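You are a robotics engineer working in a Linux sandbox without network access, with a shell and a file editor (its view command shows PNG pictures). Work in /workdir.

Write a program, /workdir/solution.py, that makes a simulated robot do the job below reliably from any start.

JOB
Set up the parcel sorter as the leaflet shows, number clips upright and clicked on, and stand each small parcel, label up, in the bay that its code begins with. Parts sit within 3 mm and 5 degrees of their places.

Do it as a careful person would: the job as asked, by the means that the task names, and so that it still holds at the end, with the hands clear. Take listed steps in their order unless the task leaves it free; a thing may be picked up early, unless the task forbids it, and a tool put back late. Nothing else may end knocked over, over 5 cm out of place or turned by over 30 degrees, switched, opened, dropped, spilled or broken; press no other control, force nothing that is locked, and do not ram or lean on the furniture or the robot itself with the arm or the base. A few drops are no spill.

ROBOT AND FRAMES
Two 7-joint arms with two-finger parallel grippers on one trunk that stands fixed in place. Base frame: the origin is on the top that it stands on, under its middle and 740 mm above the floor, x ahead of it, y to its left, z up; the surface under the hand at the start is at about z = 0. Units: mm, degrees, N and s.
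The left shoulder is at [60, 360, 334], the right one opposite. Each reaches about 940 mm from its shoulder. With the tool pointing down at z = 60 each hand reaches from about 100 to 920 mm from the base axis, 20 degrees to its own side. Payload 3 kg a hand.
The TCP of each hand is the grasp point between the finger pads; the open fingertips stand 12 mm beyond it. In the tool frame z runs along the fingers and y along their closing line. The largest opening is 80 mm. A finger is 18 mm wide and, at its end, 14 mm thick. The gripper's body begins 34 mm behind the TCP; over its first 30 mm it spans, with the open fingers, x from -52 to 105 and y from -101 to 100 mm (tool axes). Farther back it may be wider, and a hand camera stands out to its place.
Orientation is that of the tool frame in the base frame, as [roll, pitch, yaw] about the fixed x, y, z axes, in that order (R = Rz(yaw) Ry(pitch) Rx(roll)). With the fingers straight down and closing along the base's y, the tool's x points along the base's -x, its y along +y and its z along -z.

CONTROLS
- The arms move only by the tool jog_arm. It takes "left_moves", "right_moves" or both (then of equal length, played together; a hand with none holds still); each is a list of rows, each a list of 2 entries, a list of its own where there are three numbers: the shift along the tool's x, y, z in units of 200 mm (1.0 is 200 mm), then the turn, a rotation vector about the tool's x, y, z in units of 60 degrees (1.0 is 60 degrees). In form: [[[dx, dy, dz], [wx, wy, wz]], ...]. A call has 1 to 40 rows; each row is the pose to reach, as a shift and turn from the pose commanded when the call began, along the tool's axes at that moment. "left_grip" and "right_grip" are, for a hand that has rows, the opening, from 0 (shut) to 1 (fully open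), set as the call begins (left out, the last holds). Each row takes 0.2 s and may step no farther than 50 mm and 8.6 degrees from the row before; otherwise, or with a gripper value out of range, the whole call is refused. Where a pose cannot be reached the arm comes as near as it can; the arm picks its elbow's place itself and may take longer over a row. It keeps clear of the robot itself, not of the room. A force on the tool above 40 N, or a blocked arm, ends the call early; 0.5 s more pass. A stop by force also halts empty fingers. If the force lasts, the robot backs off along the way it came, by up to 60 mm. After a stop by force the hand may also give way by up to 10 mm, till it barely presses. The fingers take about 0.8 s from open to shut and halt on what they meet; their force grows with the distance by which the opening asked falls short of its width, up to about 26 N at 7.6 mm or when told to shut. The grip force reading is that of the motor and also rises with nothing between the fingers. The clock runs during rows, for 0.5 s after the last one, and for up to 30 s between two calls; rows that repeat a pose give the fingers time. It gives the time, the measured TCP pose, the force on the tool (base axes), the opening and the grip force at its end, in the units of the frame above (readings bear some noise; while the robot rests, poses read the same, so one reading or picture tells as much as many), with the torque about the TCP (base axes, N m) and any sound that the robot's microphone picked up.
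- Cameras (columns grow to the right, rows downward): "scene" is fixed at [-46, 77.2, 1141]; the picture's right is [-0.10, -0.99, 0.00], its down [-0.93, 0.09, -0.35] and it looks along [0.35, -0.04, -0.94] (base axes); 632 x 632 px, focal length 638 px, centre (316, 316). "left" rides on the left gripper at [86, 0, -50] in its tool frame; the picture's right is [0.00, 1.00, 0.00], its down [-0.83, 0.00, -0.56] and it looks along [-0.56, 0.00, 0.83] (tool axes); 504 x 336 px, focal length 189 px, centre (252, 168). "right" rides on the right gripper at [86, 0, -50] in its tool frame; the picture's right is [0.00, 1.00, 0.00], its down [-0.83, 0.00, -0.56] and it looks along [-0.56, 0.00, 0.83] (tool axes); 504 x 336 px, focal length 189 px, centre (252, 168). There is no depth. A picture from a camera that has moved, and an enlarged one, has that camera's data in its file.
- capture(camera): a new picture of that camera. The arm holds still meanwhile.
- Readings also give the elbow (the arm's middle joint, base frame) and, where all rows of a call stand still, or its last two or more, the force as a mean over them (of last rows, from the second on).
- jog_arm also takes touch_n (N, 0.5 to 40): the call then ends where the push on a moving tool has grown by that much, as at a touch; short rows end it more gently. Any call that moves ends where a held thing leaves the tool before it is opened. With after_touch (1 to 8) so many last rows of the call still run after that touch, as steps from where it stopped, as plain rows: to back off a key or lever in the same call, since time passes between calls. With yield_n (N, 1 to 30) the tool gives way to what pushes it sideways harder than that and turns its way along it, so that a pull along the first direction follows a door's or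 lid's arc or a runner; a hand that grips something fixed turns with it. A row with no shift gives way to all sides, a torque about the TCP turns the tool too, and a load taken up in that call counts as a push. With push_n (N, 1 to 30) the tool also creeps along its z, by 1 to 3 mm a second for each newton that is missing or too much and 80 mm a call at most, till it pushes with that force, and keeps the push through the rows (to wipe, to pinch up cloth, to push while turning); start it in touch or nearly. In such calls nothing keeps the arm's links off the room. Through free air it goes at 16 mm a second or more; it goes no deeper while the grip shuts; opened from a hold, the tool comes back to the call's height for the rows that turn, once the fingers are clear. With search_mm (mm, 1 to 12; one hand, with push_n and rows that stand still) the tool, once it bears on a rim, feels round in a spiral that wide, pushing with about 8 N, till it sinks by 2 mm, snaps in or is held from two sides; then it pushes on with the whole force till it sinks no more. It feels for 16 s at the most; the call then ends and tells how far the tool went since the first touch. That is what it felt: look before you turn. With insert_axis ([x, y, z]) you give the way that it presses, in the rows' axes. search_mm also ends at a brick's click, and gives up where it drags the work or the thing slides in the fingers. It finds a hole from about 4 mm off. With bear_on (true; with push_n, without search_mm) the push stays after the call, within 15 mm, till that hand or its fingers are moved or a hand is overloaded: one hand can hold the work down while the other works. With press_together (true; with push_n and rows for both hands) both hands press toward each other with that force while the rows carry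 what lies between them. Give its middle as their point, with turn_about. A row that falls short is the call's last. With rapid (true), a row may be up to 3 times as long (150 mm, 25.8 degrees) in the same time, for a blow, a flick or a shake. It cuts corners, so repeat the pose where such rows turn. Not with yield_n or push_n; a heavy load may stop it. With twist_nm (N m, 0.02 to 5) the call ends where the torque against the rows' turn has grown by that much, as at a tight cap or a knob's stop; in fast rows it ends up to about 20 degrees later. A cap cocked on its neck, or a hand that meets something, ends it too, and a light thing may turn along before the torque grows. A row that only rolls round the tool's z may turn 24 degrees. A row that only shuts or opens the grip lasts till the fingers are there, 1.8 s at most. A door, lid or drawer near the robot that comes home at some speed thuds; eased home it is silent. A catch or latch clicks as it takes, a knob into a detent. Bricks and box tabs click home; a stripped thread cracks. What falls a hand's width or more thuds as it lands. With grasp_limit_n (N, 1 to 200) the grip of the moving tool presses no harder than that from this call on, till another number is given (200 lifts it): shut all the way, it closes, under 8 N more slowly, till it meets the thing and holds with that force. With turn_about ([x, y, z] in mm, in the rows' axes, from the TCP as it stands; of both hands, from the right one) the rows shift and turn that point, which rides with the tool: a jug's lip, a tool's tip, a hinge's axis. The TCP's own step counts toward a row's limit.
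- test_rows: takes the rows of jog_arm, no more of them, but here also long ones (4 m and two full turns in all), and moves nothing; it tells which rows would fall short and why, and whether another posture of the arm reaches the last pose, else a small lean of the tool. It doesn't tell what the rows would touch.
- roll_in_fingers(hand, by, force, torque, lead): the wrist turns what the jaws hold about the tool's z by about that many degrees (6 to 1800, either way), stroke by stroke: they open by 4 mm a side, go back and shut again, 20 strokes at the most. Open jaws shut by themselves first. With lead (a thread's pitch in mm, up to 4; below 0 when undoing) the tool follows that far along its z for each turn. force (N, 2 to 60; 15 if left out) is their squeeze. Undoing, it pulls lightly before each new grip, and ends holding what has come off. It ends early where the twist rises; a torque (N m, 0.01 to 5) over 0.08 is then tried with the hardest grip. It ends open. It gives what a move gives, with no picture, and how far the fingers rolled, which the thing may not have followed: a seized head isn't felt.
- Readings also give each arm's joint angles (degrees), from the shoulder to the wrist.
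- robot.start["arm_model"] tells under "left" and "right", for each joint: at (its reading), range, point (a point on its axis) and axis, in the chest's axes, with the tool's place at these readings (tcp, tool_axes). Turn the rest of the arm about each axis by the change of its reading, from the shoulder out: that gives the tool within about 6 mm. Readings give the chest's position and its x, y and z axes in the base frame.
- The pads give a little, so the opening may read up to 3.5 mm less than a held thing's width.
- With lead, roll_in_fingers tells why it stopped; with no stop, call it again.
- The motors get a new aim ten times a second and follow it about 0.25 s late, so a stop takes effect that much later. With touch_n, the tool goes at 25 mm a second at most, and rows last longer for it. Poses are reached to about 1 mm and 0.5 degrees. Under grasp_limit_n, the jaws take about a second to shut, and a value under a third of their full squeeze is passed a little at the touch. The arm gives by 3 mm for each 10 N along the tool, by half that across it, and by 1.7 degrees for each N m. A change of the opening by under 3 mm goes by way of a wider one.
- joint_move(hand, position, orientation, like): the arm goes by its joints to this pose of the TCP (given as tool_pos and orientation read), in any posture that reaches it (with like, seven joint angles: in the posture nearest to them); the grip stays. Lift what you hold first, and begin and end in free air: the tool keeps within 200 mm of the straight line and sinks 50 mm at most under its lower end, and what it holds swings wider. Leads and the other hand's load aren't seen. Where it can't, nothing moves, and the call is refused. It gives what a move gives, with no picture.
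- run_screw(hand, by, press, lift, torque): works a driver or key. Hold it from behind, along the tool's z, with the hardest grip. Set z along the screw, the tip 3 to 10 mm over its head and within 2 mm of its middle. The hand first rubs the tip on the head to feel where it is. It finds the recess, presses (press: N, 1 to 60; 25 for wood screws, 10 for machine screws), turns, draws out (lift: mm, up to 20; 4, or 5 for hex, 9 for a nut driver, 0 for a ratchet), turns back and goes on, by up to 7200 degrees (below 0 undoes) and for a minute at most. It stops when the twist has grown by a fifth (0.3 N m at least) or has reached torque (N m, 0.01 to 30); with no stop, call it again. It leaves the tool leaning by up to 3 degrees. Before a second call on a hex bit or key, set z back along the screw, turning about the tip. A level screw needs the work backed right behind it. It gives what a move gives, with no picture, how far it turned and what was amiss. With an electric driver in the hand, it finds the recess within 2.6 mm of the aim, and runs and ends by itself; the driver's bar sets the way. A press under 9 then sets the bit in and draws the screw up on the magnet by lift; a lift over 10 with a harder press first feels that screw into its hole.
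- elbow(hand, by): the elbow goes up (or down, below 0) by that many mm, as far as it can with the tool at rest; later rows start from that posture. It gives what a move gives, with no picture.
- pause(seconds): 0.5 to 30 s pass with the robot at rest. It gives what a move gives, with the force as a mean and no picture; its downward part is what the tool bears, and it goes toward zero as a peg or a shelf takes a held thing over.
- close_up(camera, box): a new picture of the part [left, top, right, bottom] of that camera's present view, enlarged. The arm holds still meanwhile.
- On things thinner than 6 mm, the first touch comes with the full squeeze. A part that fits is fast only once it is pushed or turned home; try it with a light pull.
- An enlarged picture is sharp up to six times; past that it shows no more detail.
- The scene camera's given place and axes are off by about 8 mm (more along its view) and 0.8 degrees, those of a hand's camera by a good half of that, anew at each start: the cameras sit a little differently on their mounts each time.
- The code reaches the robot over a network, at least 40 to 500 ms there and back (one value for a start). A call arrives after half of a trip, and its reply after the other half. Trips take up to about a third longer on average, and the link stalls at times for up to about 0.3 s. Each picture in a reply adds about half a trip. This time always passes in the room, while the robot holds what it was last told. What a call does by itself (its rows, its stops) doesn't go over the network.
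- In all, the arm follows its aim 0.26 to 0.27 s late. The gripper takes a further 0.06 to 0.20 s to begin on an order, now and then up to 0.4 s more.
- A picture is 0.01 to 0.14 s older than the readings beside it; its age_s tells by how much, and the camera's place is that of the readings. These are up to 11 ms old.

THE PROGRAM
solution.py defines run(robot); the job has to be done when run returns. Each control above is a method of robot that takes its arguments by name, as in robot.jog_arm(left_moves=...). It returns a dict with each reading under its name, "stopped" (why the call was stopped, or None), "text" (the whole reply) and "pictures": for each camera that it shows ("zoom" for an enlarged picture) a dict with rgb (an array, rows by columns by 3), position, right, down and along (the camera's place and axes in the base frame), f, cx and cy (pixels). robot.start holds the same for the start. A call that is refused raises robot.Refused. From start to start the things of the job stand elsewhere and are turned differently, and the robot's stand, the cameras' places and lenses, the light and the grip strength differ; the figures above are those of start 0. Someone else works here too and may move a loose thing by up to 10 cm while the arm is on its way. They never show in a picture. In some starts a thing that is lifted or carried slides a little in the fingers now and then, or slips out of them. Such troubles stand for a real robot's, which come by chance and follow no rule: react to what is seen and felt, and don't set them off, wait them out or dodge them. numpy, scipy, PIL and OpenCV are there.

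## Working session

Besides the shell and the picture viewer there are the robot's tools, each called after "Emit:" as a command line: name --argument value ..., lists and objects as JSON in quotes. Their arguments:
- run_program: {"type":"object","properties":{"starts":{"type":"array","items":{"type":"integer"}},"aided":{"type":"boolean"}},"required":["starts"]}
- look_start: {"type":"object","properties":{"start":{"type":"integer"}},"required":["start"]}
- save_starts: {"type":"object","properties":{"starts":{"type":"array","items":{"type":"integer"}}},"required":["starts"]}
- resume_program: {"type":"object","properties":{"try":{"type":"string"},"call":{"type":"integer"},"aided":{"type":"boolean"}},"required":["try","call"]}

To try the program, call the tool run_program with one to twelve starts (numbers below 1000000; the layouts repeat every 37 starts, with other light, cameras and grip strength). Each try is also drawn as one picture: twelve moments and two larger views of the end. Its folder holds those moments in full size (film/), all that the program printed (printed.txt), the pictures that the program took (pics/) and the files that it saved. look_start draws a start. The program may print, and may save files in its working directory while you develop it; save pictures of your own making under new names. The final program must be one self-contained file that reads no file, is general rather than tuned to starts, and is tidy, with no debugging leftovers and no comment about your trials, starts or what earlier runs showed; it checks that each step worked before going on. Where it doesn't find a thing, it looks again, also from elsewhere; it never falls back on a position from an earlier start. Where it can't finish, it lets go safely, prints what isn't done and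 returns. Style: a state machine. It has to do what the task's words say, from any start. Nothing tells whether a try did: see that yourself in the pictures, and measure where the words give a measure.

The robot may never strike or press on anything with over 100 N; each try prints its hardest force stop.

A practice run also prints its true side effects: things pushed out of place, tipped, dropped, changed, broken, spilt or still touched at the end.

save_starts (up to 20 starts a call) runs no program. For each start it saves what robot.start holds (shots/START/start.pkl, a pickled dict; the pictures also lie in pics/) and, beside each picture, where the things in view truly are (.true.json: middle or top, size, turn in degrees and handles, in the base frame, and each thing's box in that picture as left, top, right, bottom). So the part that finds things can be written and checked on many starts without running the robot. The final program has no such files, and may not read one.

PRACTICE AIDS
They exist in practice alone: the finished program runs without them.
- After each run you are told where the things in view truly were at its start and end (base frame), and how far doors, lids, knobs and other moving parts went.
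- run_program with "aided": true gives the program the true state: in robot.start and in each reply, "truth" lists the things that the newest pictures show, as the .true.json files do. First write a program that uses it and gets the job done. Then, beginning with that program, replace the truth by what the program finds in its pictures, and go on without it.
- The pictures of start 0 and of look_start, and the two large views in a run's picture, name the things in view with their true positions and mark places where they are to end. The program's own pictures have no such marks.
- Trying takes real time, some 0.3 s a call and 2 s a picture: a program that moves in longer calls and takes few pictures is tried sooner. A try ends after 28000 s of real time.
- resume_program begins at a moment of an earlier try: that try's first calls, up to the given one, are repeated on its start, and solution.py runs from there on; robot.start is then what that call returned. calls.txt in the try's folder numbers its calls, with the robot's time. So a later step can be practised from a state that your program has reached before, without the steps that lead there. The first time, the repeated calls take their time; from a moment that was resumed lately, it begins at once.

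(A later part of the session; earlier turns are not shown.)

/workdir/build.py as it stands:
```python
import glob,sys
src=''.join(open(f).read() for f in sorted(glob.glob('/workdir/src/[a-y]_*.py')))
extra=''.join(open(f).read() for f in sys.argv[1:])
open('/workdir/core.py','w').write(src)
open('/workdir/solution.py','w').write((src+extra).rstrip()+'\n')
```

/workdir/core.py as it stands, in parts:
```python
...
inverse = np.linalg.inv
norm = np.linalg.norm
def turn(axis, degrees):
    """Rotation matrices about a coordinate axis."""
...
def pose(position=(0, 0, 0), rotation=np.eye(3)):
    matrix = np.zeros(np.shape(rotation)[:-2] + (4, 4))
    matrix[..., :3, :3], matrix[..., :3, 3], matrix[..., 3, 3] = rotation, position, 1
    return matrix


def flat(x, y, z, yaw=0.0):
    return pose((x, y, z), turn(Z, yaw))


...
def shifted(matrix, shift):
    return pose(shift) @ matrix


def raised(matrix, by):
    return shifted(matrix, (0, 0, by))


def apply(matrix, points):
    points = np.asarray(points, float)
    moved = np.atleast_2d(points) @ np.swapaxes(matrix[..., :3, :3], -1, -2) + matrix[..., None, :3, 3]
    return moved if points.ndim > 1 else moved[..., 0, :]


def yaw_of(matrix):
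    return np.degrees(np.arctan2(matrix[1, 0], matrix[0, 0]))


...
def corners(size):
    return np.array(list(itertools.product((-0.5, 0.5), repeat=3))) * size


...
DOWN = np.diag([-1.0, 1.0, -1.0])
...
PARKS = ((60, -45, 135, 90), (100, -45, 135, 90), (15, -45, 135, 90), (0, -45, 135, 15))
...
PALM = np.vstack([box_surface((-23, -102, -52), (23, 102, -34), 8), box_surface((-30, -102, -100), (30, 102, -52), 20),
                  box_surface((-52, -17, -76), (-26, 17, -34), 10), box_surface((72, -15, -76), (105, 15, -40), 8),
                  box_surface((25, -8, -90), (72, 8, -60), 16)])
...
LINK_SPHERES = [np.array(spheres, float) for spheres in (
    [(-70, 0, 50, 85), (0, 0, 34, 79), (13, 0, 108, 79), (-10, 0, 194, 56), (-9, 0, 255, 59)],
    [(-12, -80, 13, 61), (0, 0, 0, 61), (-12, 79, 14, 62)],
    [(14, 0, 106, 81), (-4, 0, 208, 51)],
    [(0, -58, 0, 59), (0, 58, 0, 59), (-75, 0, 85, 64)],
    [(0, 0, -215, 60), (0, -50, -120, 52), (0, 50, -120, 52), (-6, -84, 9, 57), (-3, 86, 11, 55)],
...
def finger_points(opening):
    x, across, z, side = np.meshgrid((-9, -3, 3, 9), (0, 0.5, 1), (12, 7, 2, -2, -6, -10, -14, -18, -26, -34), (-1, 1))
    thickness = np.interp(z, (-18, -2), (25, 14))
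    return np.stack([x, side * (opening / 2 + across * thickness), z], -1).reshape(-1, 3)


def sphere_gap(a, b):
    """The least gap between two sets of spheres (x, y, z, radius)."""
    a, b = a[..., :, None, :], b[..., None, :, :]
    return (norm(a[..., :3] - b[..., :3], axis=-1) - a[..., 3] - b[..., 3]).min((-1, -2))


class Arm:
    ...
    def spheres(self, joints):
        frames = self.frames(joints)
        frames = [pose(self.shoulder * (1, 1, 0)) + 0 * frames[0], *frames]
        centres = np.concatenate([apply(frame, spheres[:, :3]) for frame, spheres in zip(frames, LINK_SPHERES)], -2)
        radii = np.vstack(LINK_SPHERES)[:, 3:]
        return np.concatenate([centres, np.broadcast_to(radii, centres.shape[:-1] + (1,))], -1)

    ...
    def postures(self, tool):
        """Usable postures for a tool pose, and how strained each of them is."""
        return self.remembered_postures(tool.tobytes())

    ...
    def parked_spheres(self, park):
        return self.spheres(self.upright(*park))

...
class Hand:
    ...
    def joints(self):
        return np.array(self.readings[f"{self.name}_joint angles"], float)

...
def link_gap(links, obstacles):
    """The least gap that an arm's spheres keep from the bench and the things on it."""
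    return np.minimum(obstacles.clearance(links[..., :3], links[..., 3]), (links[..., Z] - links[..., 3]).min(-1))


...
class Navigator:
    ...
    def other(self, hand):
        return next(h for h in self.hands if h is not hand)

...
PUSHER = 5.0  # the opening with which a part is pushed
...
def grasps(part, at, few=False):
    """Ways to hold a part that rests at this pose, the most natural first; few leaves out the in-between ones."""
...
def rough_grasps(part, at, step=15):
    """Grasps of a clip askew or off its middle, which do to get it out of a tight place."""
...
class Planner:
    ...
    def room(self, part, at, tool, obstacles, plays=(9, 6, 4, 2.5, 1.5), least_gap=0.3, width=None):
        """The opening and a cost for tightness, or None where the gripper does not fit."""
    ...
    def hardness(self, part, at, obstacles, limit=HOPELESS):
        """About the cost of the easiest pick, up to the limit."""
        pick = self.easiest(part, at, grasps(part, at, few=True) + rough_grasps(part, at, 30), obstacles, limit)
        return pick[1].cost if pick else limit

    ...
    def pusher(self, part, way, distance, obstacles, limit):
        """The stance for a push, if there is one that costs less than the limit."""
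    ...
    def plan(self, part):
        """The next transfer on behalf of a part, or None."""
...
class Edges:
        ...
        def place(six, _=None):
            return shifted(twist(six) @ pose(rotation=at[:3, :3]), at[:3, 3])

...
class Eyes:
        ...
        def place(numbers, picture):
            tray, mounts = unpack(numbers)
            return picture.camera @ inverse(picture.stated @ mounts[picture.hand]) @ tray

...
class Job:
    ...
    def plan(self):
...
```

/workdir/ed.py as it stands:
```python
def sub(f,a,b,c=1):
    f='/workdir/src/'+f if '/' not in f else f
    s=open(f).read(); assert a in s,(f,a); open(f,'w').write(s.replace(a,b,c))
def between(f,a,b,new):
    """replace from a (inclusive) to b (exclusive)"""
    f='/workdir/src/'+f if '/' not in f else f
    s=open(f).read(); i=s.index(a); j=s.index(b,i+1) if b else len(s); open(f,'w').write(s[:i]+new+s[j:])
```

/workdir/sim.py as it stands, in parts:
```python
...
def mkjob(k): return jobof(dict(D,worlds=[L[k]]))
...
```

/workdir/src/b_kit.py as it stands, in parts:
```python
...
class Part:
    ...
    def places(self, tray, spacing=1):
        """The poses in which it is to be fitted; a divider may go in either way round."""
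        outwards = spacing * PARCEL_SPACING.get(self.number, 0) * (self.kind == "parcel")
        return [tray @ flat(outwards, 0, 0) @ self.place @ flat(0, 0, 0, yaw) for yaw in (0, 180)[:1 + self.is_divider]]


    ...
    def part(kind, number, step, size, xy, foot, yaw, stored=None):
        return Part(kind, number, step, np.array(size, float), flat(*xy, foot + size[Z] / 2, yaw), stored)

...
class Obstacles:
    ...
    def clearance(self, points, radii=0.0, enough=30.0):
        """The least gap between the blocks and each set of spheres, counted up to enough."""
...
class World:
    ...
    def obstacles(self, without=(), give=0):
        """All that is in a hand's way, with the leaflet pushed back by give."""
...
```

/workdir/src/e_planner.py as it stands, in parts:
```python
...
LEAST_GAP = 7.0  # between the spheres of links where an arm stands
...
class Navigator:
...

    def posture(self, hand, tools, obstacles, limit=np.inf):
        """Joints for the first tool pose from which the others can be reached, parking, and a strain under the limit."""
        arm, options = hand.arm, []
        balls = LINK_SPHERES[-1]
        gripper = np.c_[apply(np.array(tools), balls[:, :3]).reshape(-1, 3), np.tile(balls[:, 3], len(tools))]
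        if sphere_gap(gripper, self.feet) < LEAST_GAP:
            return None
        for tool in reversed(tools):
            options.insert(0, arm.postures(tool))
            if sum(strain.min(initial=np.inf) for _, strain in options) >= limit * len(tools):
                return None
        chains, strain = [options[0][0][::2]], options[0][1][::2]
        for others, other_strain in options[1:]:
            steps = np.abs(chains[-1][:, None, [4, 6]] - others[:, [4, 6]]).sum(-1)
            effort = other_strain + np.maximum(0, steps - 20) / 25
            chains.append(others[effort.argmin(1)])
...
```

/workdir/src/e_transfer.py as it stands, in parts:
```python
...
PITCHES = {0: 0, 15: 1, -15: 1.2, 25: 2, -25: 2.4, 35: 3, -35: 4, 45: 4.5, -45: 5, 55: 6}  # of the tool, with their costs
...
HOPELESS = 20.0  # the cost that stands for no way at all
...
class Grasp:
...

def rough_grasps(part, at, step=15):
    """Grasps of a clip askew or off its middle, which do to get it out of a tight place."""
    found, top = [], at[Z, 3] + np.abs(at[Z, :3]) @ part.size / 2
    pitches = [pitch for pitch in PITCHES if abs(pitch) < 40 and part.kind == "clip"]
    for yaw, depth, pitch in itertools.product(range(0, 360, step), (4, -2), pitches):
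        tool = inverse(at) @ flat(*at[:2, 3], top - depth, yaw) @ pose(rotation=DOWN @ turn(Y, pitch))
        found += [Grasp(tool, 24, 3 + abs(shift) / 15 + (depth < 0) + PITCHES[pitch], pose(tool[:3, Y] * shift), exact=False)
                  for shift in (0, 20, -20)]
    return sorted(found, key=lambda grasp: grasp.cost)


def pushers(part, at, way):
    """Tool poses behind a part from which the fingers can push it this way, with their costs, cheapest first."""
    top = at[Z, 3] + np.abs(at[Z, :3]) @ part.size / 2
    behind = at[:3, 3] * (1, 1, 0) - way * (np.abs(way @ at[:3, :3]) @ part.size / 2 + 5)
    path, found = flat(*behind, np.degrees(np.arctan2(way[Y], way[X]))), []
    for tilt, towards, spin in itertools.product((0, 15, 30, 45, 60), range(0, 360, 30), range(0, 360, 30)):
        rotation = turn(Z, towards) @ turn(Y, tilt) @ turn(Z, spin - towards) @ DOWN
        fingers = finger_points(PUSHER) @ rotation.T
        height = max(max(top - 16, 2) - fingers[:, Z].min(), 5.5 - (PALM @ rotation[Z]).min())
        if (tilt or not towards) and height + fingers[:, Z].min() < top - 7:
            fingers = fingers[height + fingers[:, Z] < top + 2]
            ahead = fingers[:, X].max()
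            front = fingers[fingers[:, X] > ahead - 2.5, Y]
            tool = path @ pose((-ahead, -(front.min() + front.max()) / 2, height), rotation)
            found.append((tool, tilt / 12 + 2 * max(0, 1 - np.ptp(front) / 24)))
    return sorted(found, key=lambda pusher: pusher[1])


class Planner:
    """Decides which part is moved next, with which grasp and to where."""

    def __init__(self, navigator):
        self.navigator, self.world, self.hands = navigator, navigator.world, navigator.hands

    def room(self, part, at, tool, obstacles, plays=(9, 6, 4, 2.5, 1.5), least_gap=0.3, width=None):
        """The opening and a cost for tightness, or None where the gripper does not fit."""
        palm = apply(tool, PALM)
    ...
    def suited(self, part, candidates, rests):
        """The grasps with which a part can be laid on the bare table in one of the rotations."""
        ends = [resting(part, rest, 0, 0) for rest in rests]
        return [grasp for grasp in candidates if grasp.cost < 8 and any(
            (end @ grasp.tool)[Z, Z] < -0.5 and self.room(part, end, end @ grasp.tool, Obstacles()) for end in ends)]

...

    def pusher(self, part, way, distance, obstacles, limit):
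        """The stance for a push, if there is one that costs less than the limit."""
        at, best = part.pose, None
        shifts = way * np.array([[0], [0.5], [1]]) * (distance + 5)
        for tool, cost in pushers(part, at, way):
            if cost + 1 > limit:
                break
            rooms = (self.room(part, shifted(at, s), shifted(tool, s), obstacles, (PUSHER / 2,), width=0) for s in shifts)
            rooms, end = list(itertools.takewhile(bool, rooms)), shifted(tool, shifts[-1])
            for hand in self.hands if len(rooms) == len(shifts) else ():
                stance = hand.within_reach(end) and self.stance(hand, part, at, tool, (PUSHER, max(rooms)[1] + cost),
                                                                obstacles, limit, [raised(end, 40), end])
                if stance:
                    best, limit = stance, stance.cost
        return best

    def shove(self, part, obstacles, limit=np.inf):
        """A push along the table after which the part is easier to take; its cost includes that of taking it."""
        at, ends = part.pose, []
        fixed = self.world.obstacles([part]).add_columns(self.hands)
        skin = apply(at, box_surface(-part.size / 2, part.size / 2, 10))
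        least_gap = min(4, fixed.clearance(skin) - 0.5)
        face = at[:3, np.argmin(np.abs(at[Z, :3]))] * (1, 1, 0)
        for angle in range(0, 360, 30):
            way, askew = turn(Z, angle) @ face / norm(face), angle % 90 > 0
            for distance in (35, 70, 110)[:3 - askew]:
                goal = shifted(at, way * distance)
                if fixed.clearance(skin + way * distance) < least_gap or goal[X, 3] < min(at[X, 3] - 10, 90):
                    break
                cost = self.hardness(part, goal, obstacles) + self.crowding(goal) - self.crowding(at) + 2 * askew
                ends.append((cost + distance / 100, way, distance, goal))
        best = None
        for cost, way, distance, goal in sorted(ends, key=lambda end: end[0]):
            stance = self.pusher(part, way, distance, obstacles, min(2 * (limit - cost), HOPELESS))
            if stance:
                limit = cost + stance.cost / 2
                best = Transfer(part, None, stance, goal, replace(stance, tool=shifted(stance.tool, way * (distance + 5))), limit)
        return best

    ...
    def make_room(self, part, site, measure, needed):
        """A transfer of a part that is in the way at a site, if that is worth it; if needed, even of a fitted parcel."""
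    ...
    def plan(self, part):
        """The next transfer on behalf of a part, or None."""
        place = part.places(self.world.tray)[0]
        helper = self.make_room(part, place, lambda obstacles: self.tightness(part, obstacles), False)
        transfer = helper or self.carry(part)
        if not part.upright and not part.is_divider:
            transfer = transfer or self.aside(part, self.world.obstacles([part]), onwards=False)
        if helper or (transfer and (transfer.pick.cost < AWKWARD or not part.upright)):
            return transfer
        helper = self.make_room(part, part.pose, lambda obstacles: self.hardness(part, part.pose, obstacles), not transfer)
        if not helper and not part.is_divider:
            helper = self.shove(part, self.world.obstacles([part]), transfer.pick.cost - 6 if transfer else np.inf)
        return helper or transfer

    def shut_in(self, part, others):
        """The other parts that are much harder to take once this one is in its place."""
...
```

View /workdir/runs/046_start31/pics/000_scene.png

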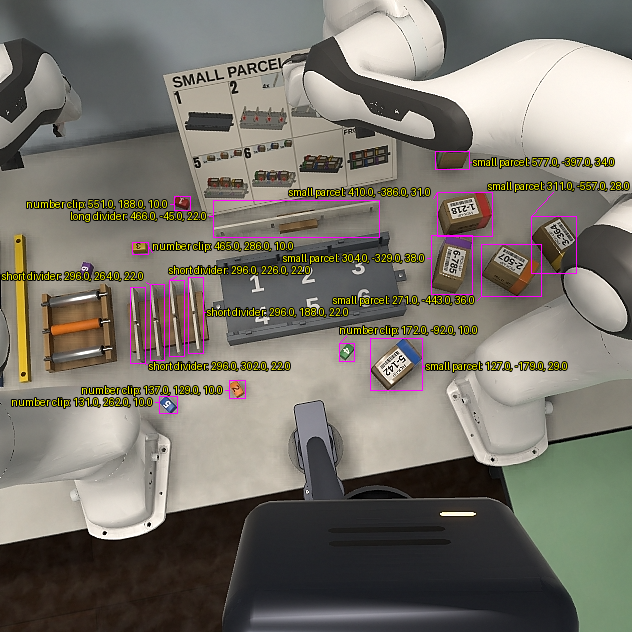

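```bash
cd /workdir && cat > why.py <<'EOF'
from sim import *
import collections
def why(k,i,at=None):
    job=mkjob(k); W=job.world; P=job.planner; N=P.navigator; part=W.parts[i]
    for p in W.parts:
        if p.step<=part.step and p is not part: p.pose=p.places(W.tray)[0]
    if at is not None: part.pose=shifted(part.pose,at)
    O=W.obstacles([part]); c=collections.Counter(); best={}
    print(k,part,part.pose[:2,3].round(),'tray',(inverse(W.tray)@part.pose)[:2,3].round(),'yaw',round(yaw_of(part.pose)))
    for g in grasps(part,part.pose)+rough_grasps(part,part.pose):
        tool=part.pose@g.tip@g.tool
        if not P.room(part,part.pose,tool,O):
            c['room']+=1
            continue
        for h in job.hands:
            arm=h.arm; Q,s=arm.postures(tool)
            if not len(Q) or not len(arm.postures(raised(tool,48))[0]): c[h.name,'noik']+=1; continue
            res=[]
            for T in (tool,raised(tool,48)):
                Q,s=arm.postures(T)
                S=arm.spheres(Q); links=S[:,arm.LINKS]; idle=N.other(h)
                a=sphere_gap(S[:,arm.TRUNK],S[:,arm.DISTAL]); b=link_gap(links,O); d=np.max([sphere_gap(S,idle.arm.parked_spheres(k)) for k in PARKS],0)
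                m=np.minimum(np.minimum(a,b),d); j=m.argmax(); res.append((m[j].round(),['self','bench','other'][np.argmin([a[j],b[j],d[j]])],a[j].round(),b[j].round(),d[j].round(),Q[j].round(),s[j].round(1),tool[:3,2],g.exact))
            r=min(res,key=lambda r:r[0])
            c[h.name,'ok' if r[0]>7 else r[1]]+=1
            best.setdefault(h.name,[]).append(r)
    print('  ',dict(c))
    for k in best:
        for r in sorted(best[k],key=lambda r:-r[0])[:3]: print('   ',k,*r)
if __name__=='__main__':
    for a in sys.argv[1:]:
        k,n=a.split(':'); why(int(k),{'C':4,'P':10,'S':-1,'L':4}[n[0]]+int(n[1]))
EOF
python why.py 31:C5 30:P1
```

```text
31 clip 5 [131. 262.] tray [-180.  307.] yaw 36
   {('left', 'noik'): 471, ('right', 'other'): 775, ('left', 'self'): 304, 'room': 473}
    right 1.0 other 296.0 16.0 1.0 [ 78.  34.   7. 123.  26.  -3. -33.] 0.8 [ 0.    0.42 -0.91] False
    right -1.0 other 314.0 30.0 -1.0 [ 30.  49.  49. 119. -25.  23. -61.] 2.3 [-0.37  0.21 -0.91] False
    right -3.0 other 321.0 30.0 -3.0 [ 61.  36.  18. 112.  40.  40.  57.] 1.2 [-0.55  0.15 -0.82] False
    left 1.0 self 1.0 11.0 261.0 [ 118.   33.  -60.  160. -148.  -29.  -65.] 9.9 [ 0.    0.42 -0.91] False
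    left -1.0 self -1.0 30.0 302.0 [  4.  29.  50. 158. 156. -29.  49.] 9.9 [-0.37  0.21 -0.91] False
    left -4.0 self -4.0 30.0 310.0 [ 53.  14.  18. 165. 150. -18.  11.] 10.5 [ 0.    0.26 -0.97] False
30 parcel 1 [   5. -234.] tray [-256. -289.] yaw -177
   {('left', 'other'): 456, ('right', 'noik'): 268, ('right', 'self'): 188, 'room': 104}
    left -42.0 other 309.0 -39.0 -42.0 [155.  65. -67. 111.  73.  61.  57.] 5.3 [ 0.  0. -1.] True
    left -42.0 other 322.0 2.0 -42.0 [ 52.  43.  41. 116. -23.  31. 107.] 2.5 [-0.26 -0.01 -0.97] True
    left -43.0 other 325.0 -8.0 -43.0 [ 74.  35.  21. 116. -22.  33. 113.] 3.3 [ 0.  0. -1.] True
    right -44.0 self -44.0 30.0 348.0 [ 161.   12.  -18.  169.  151.  -12. -191.] 13.1 [ 0.26  0.01 -0.97] True
    right -44.0 self -44.0 30.0 348.0 [161.  12. -18. 169. 151. -12. -11.] 13.1 [ 0.26  0.01 -0.97] True
    right -44.0 self -44.0 30.0 389.0 [138.  14.  15. 165. 143. -18.   7.] 10.0 [ 0.26  0.01 -0.97] True
```

```bash
cd /workdir && cat > t.py <<'EOF'
from sim import *
job=mkjob(31); W=job.world; P=job.planner; N=P.navigator; part=W.parts[9]
for p in W.parts:
    if p.step<=part.step and p is not part: p.pose=p.places(W.tray)[0]
O=W.obstacles([part]); h=job.hands[1]; arm=h.arm; idle=job.hands[0]
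print(idle.arm.shoulder)
for g in grasps(part,part.pose):
    tool=part.pose@g.tool
    if g.width<20 or tool[1,2]<0.1: continue
    r=P.room(part,part.pose,tool,O)
    out=[]
    for T in (tool,raised(tool,48)):
        Q,s=arm.postures(T)
        if not len(Q): out.append('noik'); continue
        S=arm.spheres(Q); 
        d=np.array([sphere_gap(S,idle.arm.parked_spheres(k)) for k in PARKS]); b=link_gap(S[:,arm.LINKS],O)
        m=np.minimum(d,b); k,j=np.unravel_index(m.argmax(),m.shape); I=idle.arm.parked_spheres(PARKS[k])
        G=norm(S[j][:,None,:3]-I[None,:,:3],axis=-1)-S[j][:,None,3]-I[None,:,3]
        out.append((d[k,j].round(),b[j].round(),np.unravel_index(G.argmin(),G.shape),s[j].round(1),Q[j].round()))
    print(tool[:3,3].round(),tool[:3,2],'camz',tool[2,0].round(2),r,*out)
EOF
python t.py | sed 's/np.float64//g;s/np.int64//g;s/array//g' | cut -c1-260
```

```text
[ 60.  360.1 334. ]
[131. 262.  16.] [-0.15  0.21 -0.97] camz 0.26 ((46.0), (0.0)) ((-69.0), (30.0), ((28), (2)), (3.2), ([  30.,   62.,   51.,  109.,  -67.,   32., -187.])) ((-49.0), (30.0), ((28), (2)), (4.3), ([  41.,   44.,   39.,  115.,  -37.,   23., -203.]))
[131. 262.  16.] [-0.15  0.21 -0.97] camz -0.26 ((46.0), (0.0)) ((-13.0), (11.0), ((29), (2)), (0.6), ([ 73.,  41.,  10., 115.,  16.,  15., -61.])) ((-22.0), (30.0), ((29), (2)), (1.1), ([ 55.,  38.,  26., 117., -13.,  19., -39.]))
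[131. 262.  18.] [-0.15  0.21 -0.97] camz 0.26 ((46.0), (0.0)) ((-69.0), (11.0), ((28), (2)), (2.4), ([ 80.,  41.,   4., 114.,  28.,  16., 111.])) ((-47.0), (-46.0), ((28), (2)), (1.4), ([103.,  36., -19., 114.,  49.,  28.,  99.]))
[131. 262.  18.] [-0.15  0.21 -0.97] camz -0.26 ((46.0), (0.0)) ((-14.0), (-6.0), ((29), (2)), (0.8), ([ 89.,  41.,  -4., 113.,  40.,  19., -77.])) ((-22.0), (22.0), ((29), (2)), (0.5), ([ 80.,  34.,   4., 117.,  24.,  20., -65.]))
[131. 262.  16.] [-0.25  0.34 -0.91] camz 0.42 None ((-52.0), (9.0), ((28), (2)), (3.4), ([  26.,   65.,   50.,  111.,  -71.,   21., -187.])) ((-30.0), (30.0), ((28), (2)), (1.4), ([ 63.,  36.,  21., 119.,  33.,  11., 101.]))
[131. 262.  22.] [-0.15  0.21 -0.97] camz 0.26 ((46.0), (0.0)) ((-69.0), (8.0), ((28), (2)), (1.3), ([ 84.,  40.,   0., 113.,  34.,  18., 107.])) ((-45.0), (-9.0), ((28), (2)), (1.6), ([ 91.,  34.,  -7., 116.,  36.,  23., 107.]))
[131. 262.  22.] [-0.15  0.21 -0.97] camz -0.26 ((46.0), (0.0)) ((-16.0), (30.0), ((29), (2)), (1.6), ([ 51.,  46.,  29., 114., -28.,  17., -29.])) ((-22.0), (30.0), ((29), (2)), (1.6), ([ 46.,  41.,  35., 116., -28.,  21., -29.]))
[131. 262.  18.] [-0.25  0.34 -0.91] camz 0.42 ((46.0), (0.0)) ((-52.0), (11.0), ((28), (2)), (1.2), ([ 79.,  41.,   7., 113.,  59.,  14.,  81.])) ((-28.0), (-7.0), ((28), (2)), (1.2), ([ 89.,  34.,  -5., 116.,  62.,  21.,  83.]))
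[131. 262.  16.] [-0.25  0.34 -0.91] camz -0.42 None ((-7.0), (16.0), ((29), (2)), (2.2), ([ 40.,  53.,  36., 115., -41.,   8., -25.])) ((-13.0), (29.0), ((29), (2)), (1.3), ([ 60.,  37.,  24., 120.,  28.,  10., -75.]))
[131. 262.  18.] [-0.25  0.34 -0.91] camz -0.42 ((46.0), (0.0)) ((-7.0), (7.0), ((29), (2)), (1.2), ([  82.,   41.,    3.,  113.,   63.,   16., -101.])) ((-13.0), (29.0), ((29), (2)), (1.3), ([ 60.,  36.,  23., 120.,  28.,  10., -75.]))
[131. 262.  16.] [-0.34  0.46 -0.82] camz 0.57 None ((-33.0), (9.0), ((28), (2)), (6.9), ([  57.,   59.,   17.,   85., -138.,  -25.,  -99.])) ((-11.0), (30.0), ((28), (2)), (7.8), ([  56.,   53.,   18.,   87., -144.,  -28.,  -91.]))
[131. 262.  22.] [-0.25  0.34 -0.91] camz 0.42 ((46.0), (0.0)) ((-51.0), (-45.0), ((28), (2)), (1.9), ([101.,  42., -17., 111.,  78.,  27.,  73.])) ((-25.0), (30.0), ((28), (2)), (3.2), ([  24.,   58.,   54.,  116.,  -62.,   22., -191.]))
[131. 262.  18.] [-0.34  0.46 -0.82] camz 0.57 ((46.0), (0.0)) ((-32.0), (30.0), ((28), (2)), (7.9), ([ 40.,  70.,  55.,  86., 136., -26., -29.])) ((-9.0), (30.0), ((28), (2)), (7.3), ([  60.,   52.,   11.,   89., -133.,  -30.,  -99.]))
[131. 262.  22.] [-0.25  0.34 -0.91] camz -0.42 ((46.0), (0.0)) ((-9.0), (28.0), ((29), (2)), (1.4), ([ 60.,  43.,  24., 117.,  27.,   6., -77.])) ((-12.0), (30.0), ((29), (2)), (1.6), ([ 42.,  42.,  37., 121., -17.,   9., -41.]))
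[131. 262.  22.] [-0.34  0.46 -0.82] camz 0.57 ((46.0), (0.0)) ((-31.0), (30.0), ((28), (2)), (8.2), ([ 41.,  68.,  52.,  85., 143., -25., -35.])) ((-7.0), (30.0), ((28), (2)), (8.9), ([ 38.,  65.,  57.,  88., 139., -29., -29.]))
[131. 262.  16.] [-0.34  0.46 -0.82] camz -0.57 None ((2.0), (3.0), ((29), (2)), (3.2), ([ 28.,  64.,  44., 113., -65.,   5., -13.])) ((-3.0), (30.0), ((29), (2)), (8.3), ([  54.,   54.,   22.,   86., -152.,  -27.,   95.]))
[131. 262.  18.] [-0.34  0.46 -0.82] camz -0.57 None ((1.0), (20.0), ((29), (2)), (8.1), ([  52.,   61.,   25.,   83., -156.,  -24.,   95.])) ((-3.0), (24.0), ((29), (2)), (2.3), ([ 32.,  50.,  44., 123., -26.,   1., -41.]))
[131. 262.  16.] [-0.42  0.57 -0.71] camz 0.71 None ((-13.0), (-4.0), ((28), (2)), (3.3), ([ 33.,  61.,  54., 114.,  66.,  -4.,  45.])) ((8.0), (17.0), ((28), (2)), (7.6), ([  38.,   61.,   39.,   91., -152.,  -20.,  -97.]))
[131. 262.  18.] [-0.42  0.57 -0.71] camz 0.71 ((46.0), (0.4304563517369937)) ((-12.0), (-3.0), ((28), (2)), (2.7), ([ 93.,  42., -13., 113., 108.,  38.,  41.])) ((9.0), (30.0), ((28), (2)), (7.7), ([ 31.,  68.,  60.,  92., 147., -21., -43.]))
[131. 262.  16.] [-0.42  0.57 -0.71] camz -0.71 None ((11.0), (9.0), ((29), (2)), (3.0), ([  29.,   64.,   54.,  120.,   31.,   -8., -105.])) ((7.0), (9.0), ((29), (2)), (2.4), ([ 26.,  58.,  52., 125.,  -1.,  -6., -71.]))
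[131. 262.  22.] [-0.34  0.46 -0.82] camz -0.57 None ((0.0), (3.0), ((29), (2)), (6.4), ([  60.,   57.,   10.,   88., -127.,  -28.,   73.])) ((-2.0), (30.0), ((29), (2)), (8.4), ([  54.,   53.,   22.,   86., -151.,  -27.,   95.]))
[131. 262.  18.] [-0.42  0.57 -0.71] camz -0.71 None ((10.0), (12.0), ((29), (2)), (3.0), ([  29.,   64.,   54.,  120.,   32.,   -8., -105.])) ((7.0), (8.0), ((29), (2)), (6.3), ([  40.,   59.,   33.,   94., -136.,  -22.,   69.]))
[131. 262.  22.] [-0.42  0.57 -0.71] camz 0.71 ((46.0), (0.0)) ((-11.0), (-4.0), ((28), (2)), (9.1), ([  37.,   68.,   40.,   88., -157.,  -18.,  -97.])) ((11.0), (15.0), ((28), (2)), (6.6), ([  40.,   59.,   34.,   93., -140.,  -21., -107.]))
[131. 262.  16.] [-0.48  0.66 -0.57] camz 0.82 None ((7.0), (7.0), ((28), (2)), (3.5), ([ 35.,  58.,  48., 110.,  95.,  11.,  17.])) ((18.0), (30.0), ((31), (2)), (2.9), ([ 48.,  41.,  33., 115., 101.,  24.,  27.]))
[131. 262.  22.] [-0.42  0.57 -0.71] camz -0.71 None ((10.0), (15.0), ((29), (2)), (3.1), ([  29.,   63.,   55.,  119.,   37.,   -8., -109.])) ((8.0), (16.0), ((29), (2)), (6.8), ([  39.,   59.,   35.,   93., -143.,  -21.,   75.]))
[131. 262.  18.] [-0.48  0.66 -0.57] camz 0.82 None ((8.0), (9.0), ((28), (2)), (3.9), ([ 24.,  72.,  62., 111.,  81.,  -3.,  19.])) ((17.0), (30.0), ((31), (2)), (3.9), ([ 22.,  65.,  64., 116.,  77.,  -3.,  29.]))
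[131. 262.  22.] [-0.48  0.66 -0.57] camz 0.82 None ((8.0), (11.0), ((28), (2)), (3.8), ([ 27.,  66.,  58., 110.,  88.,   2.,  17.])) ((16.0), (19.0), ((31), (2)), (3.5), ([ 17.,  70.,  65., 124.,  33.,  -9.,  67.]))
```

```bash
cd /workdir && cat > t.py <<'EOF'
from sim import *
job=mkjob(30); W=job.world; P=job.planner; N=P.navigator; part=W.parts[11]
for p in W.parts:
    print(p,p.pose[:2,3].round(),round(yaw_of(p.pose)),end='; ')
    if p.step<=part.step and p is not part: p.pose=p.places(W.tray)[0]; p.done=True
print()
for i in range(6):
    t=time.time(); T=P.plan(part)
    if T is None: print('FAIL'); break
    print(T.part,T.grasp is None,T.final,T.pick.hand.name,round(T.pick.cost,1),round(T.cost,1),T.goal[:2,3],T.pick.tool[:3,2],T.pick.tool[:3,0],T.pick.joints.round(),round(time.time()-t))
    T.part.pose=T.goal
    if T.final: break
EOF
python t.py
```

```text
short divider 1 [246. 288.] 0; short divider 2 [246. 326.] 0; short divider 3 [246. 364.] 0; short divider 4 [246. 402.] 0; long divider [416.  55.] 90; clip 1 [622. 380.] 40; clip 2 [135. 170.] 102; clip 3 [381. 283.] -173; clip 4 [437. 328.] 22; clip 5 [392. 384.] 92; Traceback (most recent call last):
  File "/workdir/t.py", line 4, in <module>
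    print(p,p.pose[:2,3].round(),round(yaw_of(p.pose)),end='; ')
            ~~~~~~^^^^^^
TypeError: 'NoneType' object is not subscriptable
```

```bash
cd /workdir && sed -i 's/    print(p,p.pose/    if p.kind=="parcel": print(p,p.pose/' t.py && python t.py
```

```text
parcel 1 [   5. -234.] -177; parcel 2 [ 431. -227.] 130; parcel 3 [  32. -133.] -3; parcel 4 [ 433. -367.] 63; parcel 5 [ 317. -194.] 19; parcel 6 [ 232. -380.] -67; 
parcel 1 True False right 9.3 23.7 [  39.95 -232.17] [ 0.39 -0.59 -0.71] [-0.09 -0.79  0.61] [127. -17.   4. 166.   6.  76.  33.] 6
parcel 1 True False right 13.7 25.4 [  74.9  -230.34] [ 0.39 -0.59 -0.71] [ 0.53  0.77 -0.35] [ 119.  -20.    5.  169.    2.   76. -121.] 6
FAIL
```

```bash
cd /workdir && cat > t2.py <<'EOF'
from sim import *
job=mkjob(30); W=job.world; P=job.planner; N=P.navigator; part=W.parts[11]
for p in W.parts:
    if p.step<=part.step and p is not part: p.pose=p.places(W.tray)[0]; p.done=True
O=W.obstacles([part]); at0=part.pose
def row(dy):
    return '%4d '%(at0[1,3]+dy)+' '.join('%4.0f'%P.hardness(part,shifted(at0,(dx,dy,0)),O) for dx in range(0,200,20))
def push(a):
    dx,ang=a; part.pose=shifted(at0,(dx,dx*.05,0)); way=turn(Z,3+ang)@(1,0,0); out=[]
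    for d in (20,35,50,70,110,150):
        s=P.pusher(part,way,d,O,30); out.append('%d:%s'%(d,s and '%s%.0f'%(s.hand.name[0],s.cost)))
        if not s: break
    return 'dx %d ang %d '%a+' '.join(out)
with mp.Pool(2) as pool:
    print('     '+' '.join('%4d'%(5+dx) for dx in range(0,200,20)))
    for r in pool.imap(row,range(0,100,15)): print(r)
    for r in pool.imap(push,[(dx,a) for dx in (0,35,70,105) for a in (0,15,30,45,60,180,150)]): print(r)
EOF
python t2.py
```

```text
        5   25   45   65   85  105  125  145  165  185
-234   20   20   20   20   20   20   14    8    5    3
-219   20   20   20   20   20   15   10    5    4    2
-204   20   20   20   20   20   10    7    4    3    0
-189   20   20   20   20   11    8    5    3    2    0
-174   20   20   20   10    8    6    4    2    2    0
-159   10    8    8    6    5    4    2    1    2    1
-144   13    9    7    5    3    3    3    2    2    3
dx 0 ang 0 20:r8 35:r9 50:r11 70:r13 110:None
dx 0 ang 15 20:r11 35:None
dx 0 ang 30 20:None
dx 0 ang 45 20:None
dx 0 ang 60 20:None
dx 0 ang 180 20:l11 35:l12 50:l19 70:None
dx 0 ang 150 20:None
dx 35 ang 0 20:r12 35:r14 50:r14 70:None
dx 35 ang 15 20:None
dx 35 ang 30 20:None
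dx 35 ang 45 20:None
dx 35 ang 60 20:None
dx 35 ang 180 20:l9 35:l9 50:l10 70:l12 110:None
dx 35 ang 150 20:None
dx 70 ang 0 20:None
dx 70 ang 15 20:None
dx 70 ang 30 20:None
dx 70 ang 45 20:None
dx 70 ang 60 20:None
dx 70 ang 180 20:l5 35:l6 50:l9 70:l11 110:None
dx 70 ang 150 20:None
dx 105 ang 0 20:None
dx 105 ang 15 20:None
dx 105 ang 30 20:None
dx 105 ang 45 20:None
dx 105 ang 60 20:None
dx 105 ang 180 20:l2 35:l3 50:l5 70:r9 110:l10 150:None
dx 105 ang 150 20:l6 35:l6 50:l6 70:l7 110:l5 150:l7
```

```bash
cd /workdir && cat > t2.py <<'EOF'
from sim import *
import core,collections
job=mkjob(30); W=job.world; P=job.planner; N=P.navigator; part=W.parts[11]
for p in W.parts:
    if p.step<=part.step and p is not part: p.pose=p.places(W.tray)[0]; p.done=True
O=W.obstacles([part]); at0=part.pose
def mkp(depth,least,step,side):
  def pushers(part, at, way):
    top = at[Z, 3] + np.abs(at[Z, :3]) @ part.size / 2
    behind = at[:3, 3] * (1, 1, 0) - way * (np.abs(way @ at[:3, :3]) @ part.size / 2 + 5)
    path, found = flat(*behind, np.degrees(np.arctan2(way[Y], way[X]))), []
    for tilt, towards, spin in itertools.product((30,37, 45,52, 60), range(0, 180, step), range(0, 360, step)):
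        rotation = turn(Z, towards) @ turn(Y, tilt) @ turn(Z, spin - towards) @ DOWN
        fingers = finger_points(PUSHER) @ rotation.T
        height = max(max(top - depth, 2) - fingers[:, Z].min(), 5.5 - (PALM @ rotation[Z]).min())
        if (tilt or not towards) and height + fingers[:, Z].min() < top - least:
            fingers = fingers[height + fingers[:, Z] < top + 2]
            ahead = fingers[:, X].max()
            front = fingers[fingers[:, X] > ahead - 2.5, Y]
            tool = path @ pose((-ahead, side-(front.min() + front.max()) / 2, height), rotation)
            found.append((tool, tilt / 12 + 2 * max(0, 1 - np.ptp(front) / 24)))
    return sorted(found, key=lambda pusher: pusher[1])
  return pushers
def push(a):
    dx,cfg=a; core.pushers=mkp(*cfg); part.pose=shifted(at0,(dx,dx*.05,0)); way=turn(Z,3)@(1,0,0); out=[]
    for d in (20,35,50,70,110,150):
        s=P.pusher(part,way,d,O,30); out.append('%d:%s'%(d,s and '%s%.0f %s'%(s.hand.name[0],s.cost,s.tool[:3,2])))
        if not s: break
    return 'dx %d %s '%a+' '.join(out)
with mp.Pool(2) as pool:
    for r in pool.imap(push,[(dx,c) for c in ((16,7,15,0),(10,7,30,0),(10,7,15,0),(16,7,30,8)) for dx in (0,70,105)]): print(r,flush=True)
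EOF
time python t2.py
```

```text
dx 0 (16, 7, 15, 0) 20:r8 [ 0.59 -0.53 -0.62] 35:r8 [ 0.59 -0.53 -0.62] 50:r9 [ 0.59 -0.53 -0.62] 70:r9 [ 0.59 -0.53 -0.62] 110:r13 [ 0.59 -0.53 -0.62] 150:None
dx 70 (16, 7, 15, 0) 20:r13 [ 0.59 -0.53 -0.62] 35:r14 [ 0.59 -0.53 -0.62] 50:l14 [-0.13 -0.59 -0.8 ] 70:l14 [-0.13 -0.59 -0.8 ] 110:l15 [ 0.03 -0.6  -0.8 ] 150:l14 [ 0.03 -0.6  -0.8 ]
dx 105 (16, 7, 15, 0) 20:l12 [ 0.19 -0.57 -0.8 ] 35:l12 [ 0.19 -0.57 -0.8 ] 50:l13 [ 0.19 -0.57 -0.8 ] 70:l13 [ 0.19 -0.57 -0.8 ] 110:l13 [ 0.19 -0.57 -0.8 ] 150:l15 [ 0.19 -0.57 -0.8 ]
dx 0 (10, 7, 30, 0) 20:r9 [ 0.39 -0.59 -0.71] 35:r10 [ 0.39 -0.59 -0.71] 50:r11 [ 0.39 -0.59 -0.71] 70:r13 [ 0.39 -0.59 -0.71] 110:None
dx 70 (10, 7, 30, 0) 20:None
dx 105 (10, 7, 30, 0) 20:r14 [-0.32 -0.63 -0.71] 35:r14 [-0.32 -0.63 -0.71] 50:r14 [-0.32 -0.63 -0.71] 70:r13 [-0.32 -0.63 -0.71] 110:r13 [-0.32 -0.63 -0.71] 150:r14 [-0.32 -0.63 -0.71]
dx 0 (10, 7, 15, 0) 20:r8 [ 0.59 -0.53 -0.62] 35:r8 [ 0.59 -0.53 -0.62] 50:r9 [ 0.59 -0.53 -0.62] 70:r9 [ 0.59 -0.53 -0.62] 110:None
dx 70 (10, 7, 15, 0) 20:r12 [ 0.59 -0.53 -0.62] 35:r13 [-0.36 -0.7  -0.62] 50:l13 [-0.13 -0.59 -0.8 ] 70:l13 [-0.13 -0.59 -0.8 ] 110:l13 [-0.13 -0.59 -0.8 ] 150:r13 [-0.36 -0.7  -0.62]
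dx 105 (10, 7, 15, 0) 20:l10 [-0.27 -0.54 -0.8 ] 35:l10 [-0.27 -0.54 -0.8 ] 50:l10 [-0.27 -0.54 -0.8 ] 70:l10 [-0.1  -0.49 -0.87] 110:r12 [-0.36 -0.7  -0.62] 150:r12 [-0.36 -0.7  -0.62]
dx 0 (16, 7, 30, 8) 20:r8 [ 0.33 -0.5  -0.8 ] 35:r9 [ 0.7  -0.36 -0.62] 50:r10 [ 0.7  -0.36 -0.62] 70:r11 [ 0.77 -0.39 -0.5 ] 110:None
dx 70 (16, 7, 30, 8) 20:r13 [ 0.77 -0.39 -0.5 ] 35:r13 [ 0.77 -0.39 -0.5 ] 50:None
dx 105 (16, 7, 30, 8) 20:l10 [ 0.03 -0.5  -0.87] 35:l10 [ 0.03 -0.5  -0.87] 50:l11 [ 0.03 -0.5  -0.87] 70:l11 [ 0.03 -0.5  -0.87] 110:l11 [ 0.03 -0.5  -0.87] 150:l10 [ 0.03 -0.5  -0.87]
real	0m51.762s
user	1m33.810s
sys	0m4.356s
```

```bash
cd /workdir && cat > e.py <<'EOF'
from ed import *
between('e_transfer.py','def rough_grasps','class Planner','''def rough_grasps(part, at, step=15):
    """Grasps of a clip askew or off its middle, which do to get it out of a tight place."""
    found, top = [], at[Z, 3] + np.abs(at[Z, :3]) @ part.size / 2
    leans = [(pitch, back) for pitch in PITCHES for back in (0, 9) if part.kind == "clip" and 2 * back <= abs(pitch) < 40]
    for yaw, depth, (pitch, back) in itertools.product(range(0, 360, step), (4, -2), leans):
        tool = inverse(at) @ flat(*at[:2, 3], top - depth, yaw) @ pose((back * np.sign(pitch), 0, 0), DOWN @ turn(Y, pitch))
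        cost = 3 + (depth < 0) + PITCHES[pitch] + back / 4
        found += [Grasp(tool, 24, cost + abs(shift) / 15, pose(tool[:3, Y] * shift), exact=False) for shift in (0, 20, -20)]
    return sorted(found, key=lambda grasp: grasp.cost)


def pushers(part, at, way, step):
    """Tool poses behind a part from which the fingers can push it this way, with their costs, cheapest first."""
    top = at[Z, 3] + np.abs(at[Z, :3]) @ part.size / 2
    behind = at[:3, 3] * (1, 1, 0) - way * (np.abs(way @ at[:3, :3]) @ part.size / 2 + 5)
    path, found = flat(*behind, np.degrees(np.arctan2(way[Y], way[X]))), []
    for tilt, towards, spin in itertools.product(np.arange(0, 61, step / 2), range(0, 360, step), range(0, 360, step)):
        rotation = turn(Z, towards) @ turn(Y, tilt) @ turn(Z, spin - towards) @ DOWN
        fingers = finger_points(PUSHER) @ rotation.T
        height = max(max(top - 16, 2) - fingers[:, Z].min(), 5.5 - (PALM @ rotation[Z]).min())
        if (tilt or not towards) and height + fingers[:, Z].min() < top - 7:
            fingers = fingers[height + fingers[:, Z] < top + 2]
            ahead = fingers[:, X].max()
            front = fingers[fingers[:, X] > ahead - 2.5, Y]
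            tool = path @ pose((-ahead, -(front.min() + front.max()) / 2, height), rotation)
            found.append((tool, tilt / 12 + 2 * max(0, 1 - np.ptp(front) / 24)))
    return sorted(found, key=lambda pusher: pusher[1])


''')
sub('e_transfer.py','''    def pusher(self, part, way, distance, obstacles, limit):''','''    def pusher(self, part, way, distance, obstacles, limit, step):''')
sub('e_transfer.py','''        for tool, cost in pushers(part, at, way):
            if cost + 1 > limit:
                break
''','''        for tool, cost in pushers(part, at, way, step):
            if cost + 1 > limit:
                break
            if not self.navigator.clears_feet([shifted(tool, shift) for shift in shifts]):
                continue
''')
sub('e_transfer.py','''        for cost, way, distance, goal in sorted(ends, key=lambda end: end[0]):
            stance = self.pusher(part, way, distance, obstacles, min(2 * (limit - cost), HOPELESS))
''','''        for step, (cost, way, distance, goal) in itertools.product((30, 15), sorted(ends, key=lambda end: end[0])):
            if cost >= limit or (step < 30 and limit < HOPELESS):
                continue
            stance = self.pusher(part, way, distance, obstacles, min(2 * (limit - cost), HOPELESS), step)
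''')
sub('e_planner.py','''        balls = LINK_SPHERES[-1]
        gripper = np.c_[apply(np.array(tools), balls[:, :3]).reshape(-1, 3), np.tile(balls[:, 3], len(tools))]
        if sphere_gap(gripper, self.feet) < LEAST_GAP:
            return None
''','''        if not self.clears_feet(tools):
            return None
''')
sub('e_planner.py','''    def posture(self''','''    def clears_feet(self, tools):
        """Whether the gripper keeps off both arms' feet at all these poses."""
        balls = LINK_SPHERES[-1]
        gripper = np.c_[apply(np.array(tools), balls[:, :3]).reshape(-1, 3), np.tile(balls[:, 3], len(tools))]
        return sphere_gap(gripper, self.feet) >= LEAST_GAP

    def posture(self''')
EOF
python e.py; python build.py dev_log.py; time python sim.py 30 31 24 22
```

```text
30 [23s] S4(245,402) l8+2; C1(622,380)~>(540,380) l5+1; C2(135,170) r11+0; P1(5,-234)push>(114,-228) r14+14; FAIL P1(114,-228); P3(32,-133) l10+0; P6(232,-380)>(500,-300) r9+1
31 [29s] P6(304,-329)>(600,320) l0+0; C1(551,188)~>(460,140) l6+0 g26; C4(172,-92)~>(480,-160) l8+0; C5(131,262)push>(159,282) l12+12; FAIL C5(159,282); P5(127,-179) l6+3
24 [7s] P5(92,-195)push>(137,-142) l12+12; P6(225,-448) r9+1
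22 [28s] C1(455,-90) l6+2; C3(364,-265) l9+0; C5(575,52)~>(440,100) l11+0; P3(271,-579)>(480,160) r3+0; P4(169,-483)>(460,160) r7+1; P5(523,-490)>(460,140) r4+0 g26; P6(33,-547) r9+6
real	0m58.811s
user	1m29.173s
sys	0m0.229s
```

```bash
cd /workdir && cat > t.py <<'EOF'
from why import *
why(31,9); why(31,9,(28,20,0)); why(30,11,(109,6,0))
EOF
python t.py
```

```text
31 clip 5 [131. 262.] tray [-180.  307.] yaw 36
   {('left', 'noik'): 578, ('right', 'other'): 976, ('left', 'self'): 398, 'room': 846, ('left', 'ok'): 2, ('right', 'ok'): 2}
    right 9.0 other 284.0 30.0 9.0 [ 63.  35.  11. 123. -43.  -2.  25.] 1.7 [ 0.    0.42 -0.91] False
    right 8.0 other 300.0 30.0 8.0 [ 19.  60.  58. 117. -48.  31. -47.] 3.2 [-0.37  0.21 -0.91] False
    right 5.0 other 332.0 11.0 5.0 [ 19.  71.  57. 110. -37.  35. 103.] 3.1 [-0.55  0.15 -0.82] False
    left 9.0 self 9.0 19.0 265.0 [ 66.  21.   6. 157. 159. -28.   3.] 9.6 [ 0.    0.42 -0.91] False
    left 8.0 self 8.0 30.0 298.0 [  3.  29.  50. 157. 155. -30.  49.] 10.2 [-0.37  0.21 -0.91] False
    left 4.0 self 4.0 30.0 270.0 [  98.   27.  -44.  156. -160.  -29.  -41.] 10.2 [-0.11  0.41 -0.91] False
31 clip 5 [159. 282.] tray [-152.  327.] yaw 36
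   {('left', 'noik'): 527, ('right', 'other'): 890, ('left', 'self'): 394, 'room': 902, ('right', 'noik'): 30, ('right', 'bench'): 1, ('left', 'ok'): 1, ('right', 'ok'): 1}
    right 10.0 other 319.0 30.0 10.0 [ 53.  39.  24. 119.  -9.   4. -27.] 1.0 [-0.11  0.41 -0.91] False
    right 6.0 other 375.0 17.0 6.0 [70. 48.  3. 95. 38. 55. 45.] 0.8 [-0.57 -0.   -0.82] False
    right 2.0 other 324.0 30.0 2.0 [ 58.  39.  21. 117.   2.   4. -35.] 0.8 [-0.11  0.41 -0.91] False
    left 10.0 self 10.0 30.0 308.0 [ 100.   32.  -56.  157. -152.  -30.  -59.] 10.2 [-0.11  0.41 -0.91] False
    left 2.0 self 2.0 30.0 314.0 [  98.   31.  -55.  158. -155.  -28.  -57.] 9.9 [-0.11  0.41 -0.91] False
    left -0.0 self -0.0 30.0 344.0 [ 14.  15.  44. 167. 138. -22.  25.] 9.8 [-0.07  0.25 -0.97] False
30 parcel 1 [ 114. -228.] tray [-147. -283.] yaw -177
   {('left', 'other'): 435, ('right', 'noik'): 292, ('right', 'self'): 157, 'room': 104, ('left', 'bench'): 20, ('right', 'bench'): 6, ('left', 'ok'): 1, ('right', 'ok'): 1}
    left 8.0 other 355.0 13.0 8.0 [  32.   53.   44.  107.   11.   47. -119.] 1.8 [-0.71 -0.04 -0.71] True
    left 7.0 other 355.0 19.0 7.0 [  18.   67.   59.  107.  -16.   49. -101.] 2.6 [-0.71 -0.04 -0.71] True
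    left 7.0 other 354.0 20.0 7.0 [  33.   50.   42.  108.   15.   49. -121.] 1.7 [-0.71 -0.04 -0.71] True
    right 8.0 self 8.0 13.0 400.0 [ -75.   70.   64.  167.  -63.   73. -109.] 7.1 [-0.71 -0.04 -0.71] True
    right 7.0 self 7.0 19.0 339.0 [ 115.   16.  -69.  170.   50.   59. -189.] 4.7 [-0.71 -0.04 -0.71] True
    right 7.0 self 7.0 20.0 342.0 [ 117.   14.  -72.  170.   47.   58. -187.] 4.6 [-0.71 -0.04 -0.71] True
```

```bash
cd /workdir && cat > e.py <<'EOF'
from ed import *
sub('e_transfer.py','''        return [grasp for grasp in candidates if grasp.cost < 8 and any(''','''        return [grasp for grasp in candidates if (grasp.cost < 8 or not grasp.exact) and any(''')
sub('e_transfer.py','''        return helper or transfer

''','''        skin = apply(part.pose, corners(part.size))
        return helper or transfer or self.make_room(part, part.pose, lambda obstacles: -obstacles.clearance(skin, 0, 100), True)

''')
EOF
python e.py; python build.py dev_log.py; time python sim.py 30 31
```

```text
30 [25s] S4(245,402) l8+2; C1(622,380)~>(540,380) l5+1; C2(135,170) r11+0; P1(5,-234)push>(114,-228) r14+14; P3(32,-133)>(520,400) l10+1; P1(114,-228)push>(224,-222) r12+12; P6(232,-380)>(500,-300) r9+1
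31 [16s] P6(304,-329)>(600,320) l0+0; C1(551,188)~>(460,140) l6+0 g26; C4(172,-92)~>(480,-160) l8+0; C5(131,262)~>(460,260) r16+2; P5(127,-179) l6+3
real	0m26.237s
user	0m42.537s
sys	0m0.256s
```

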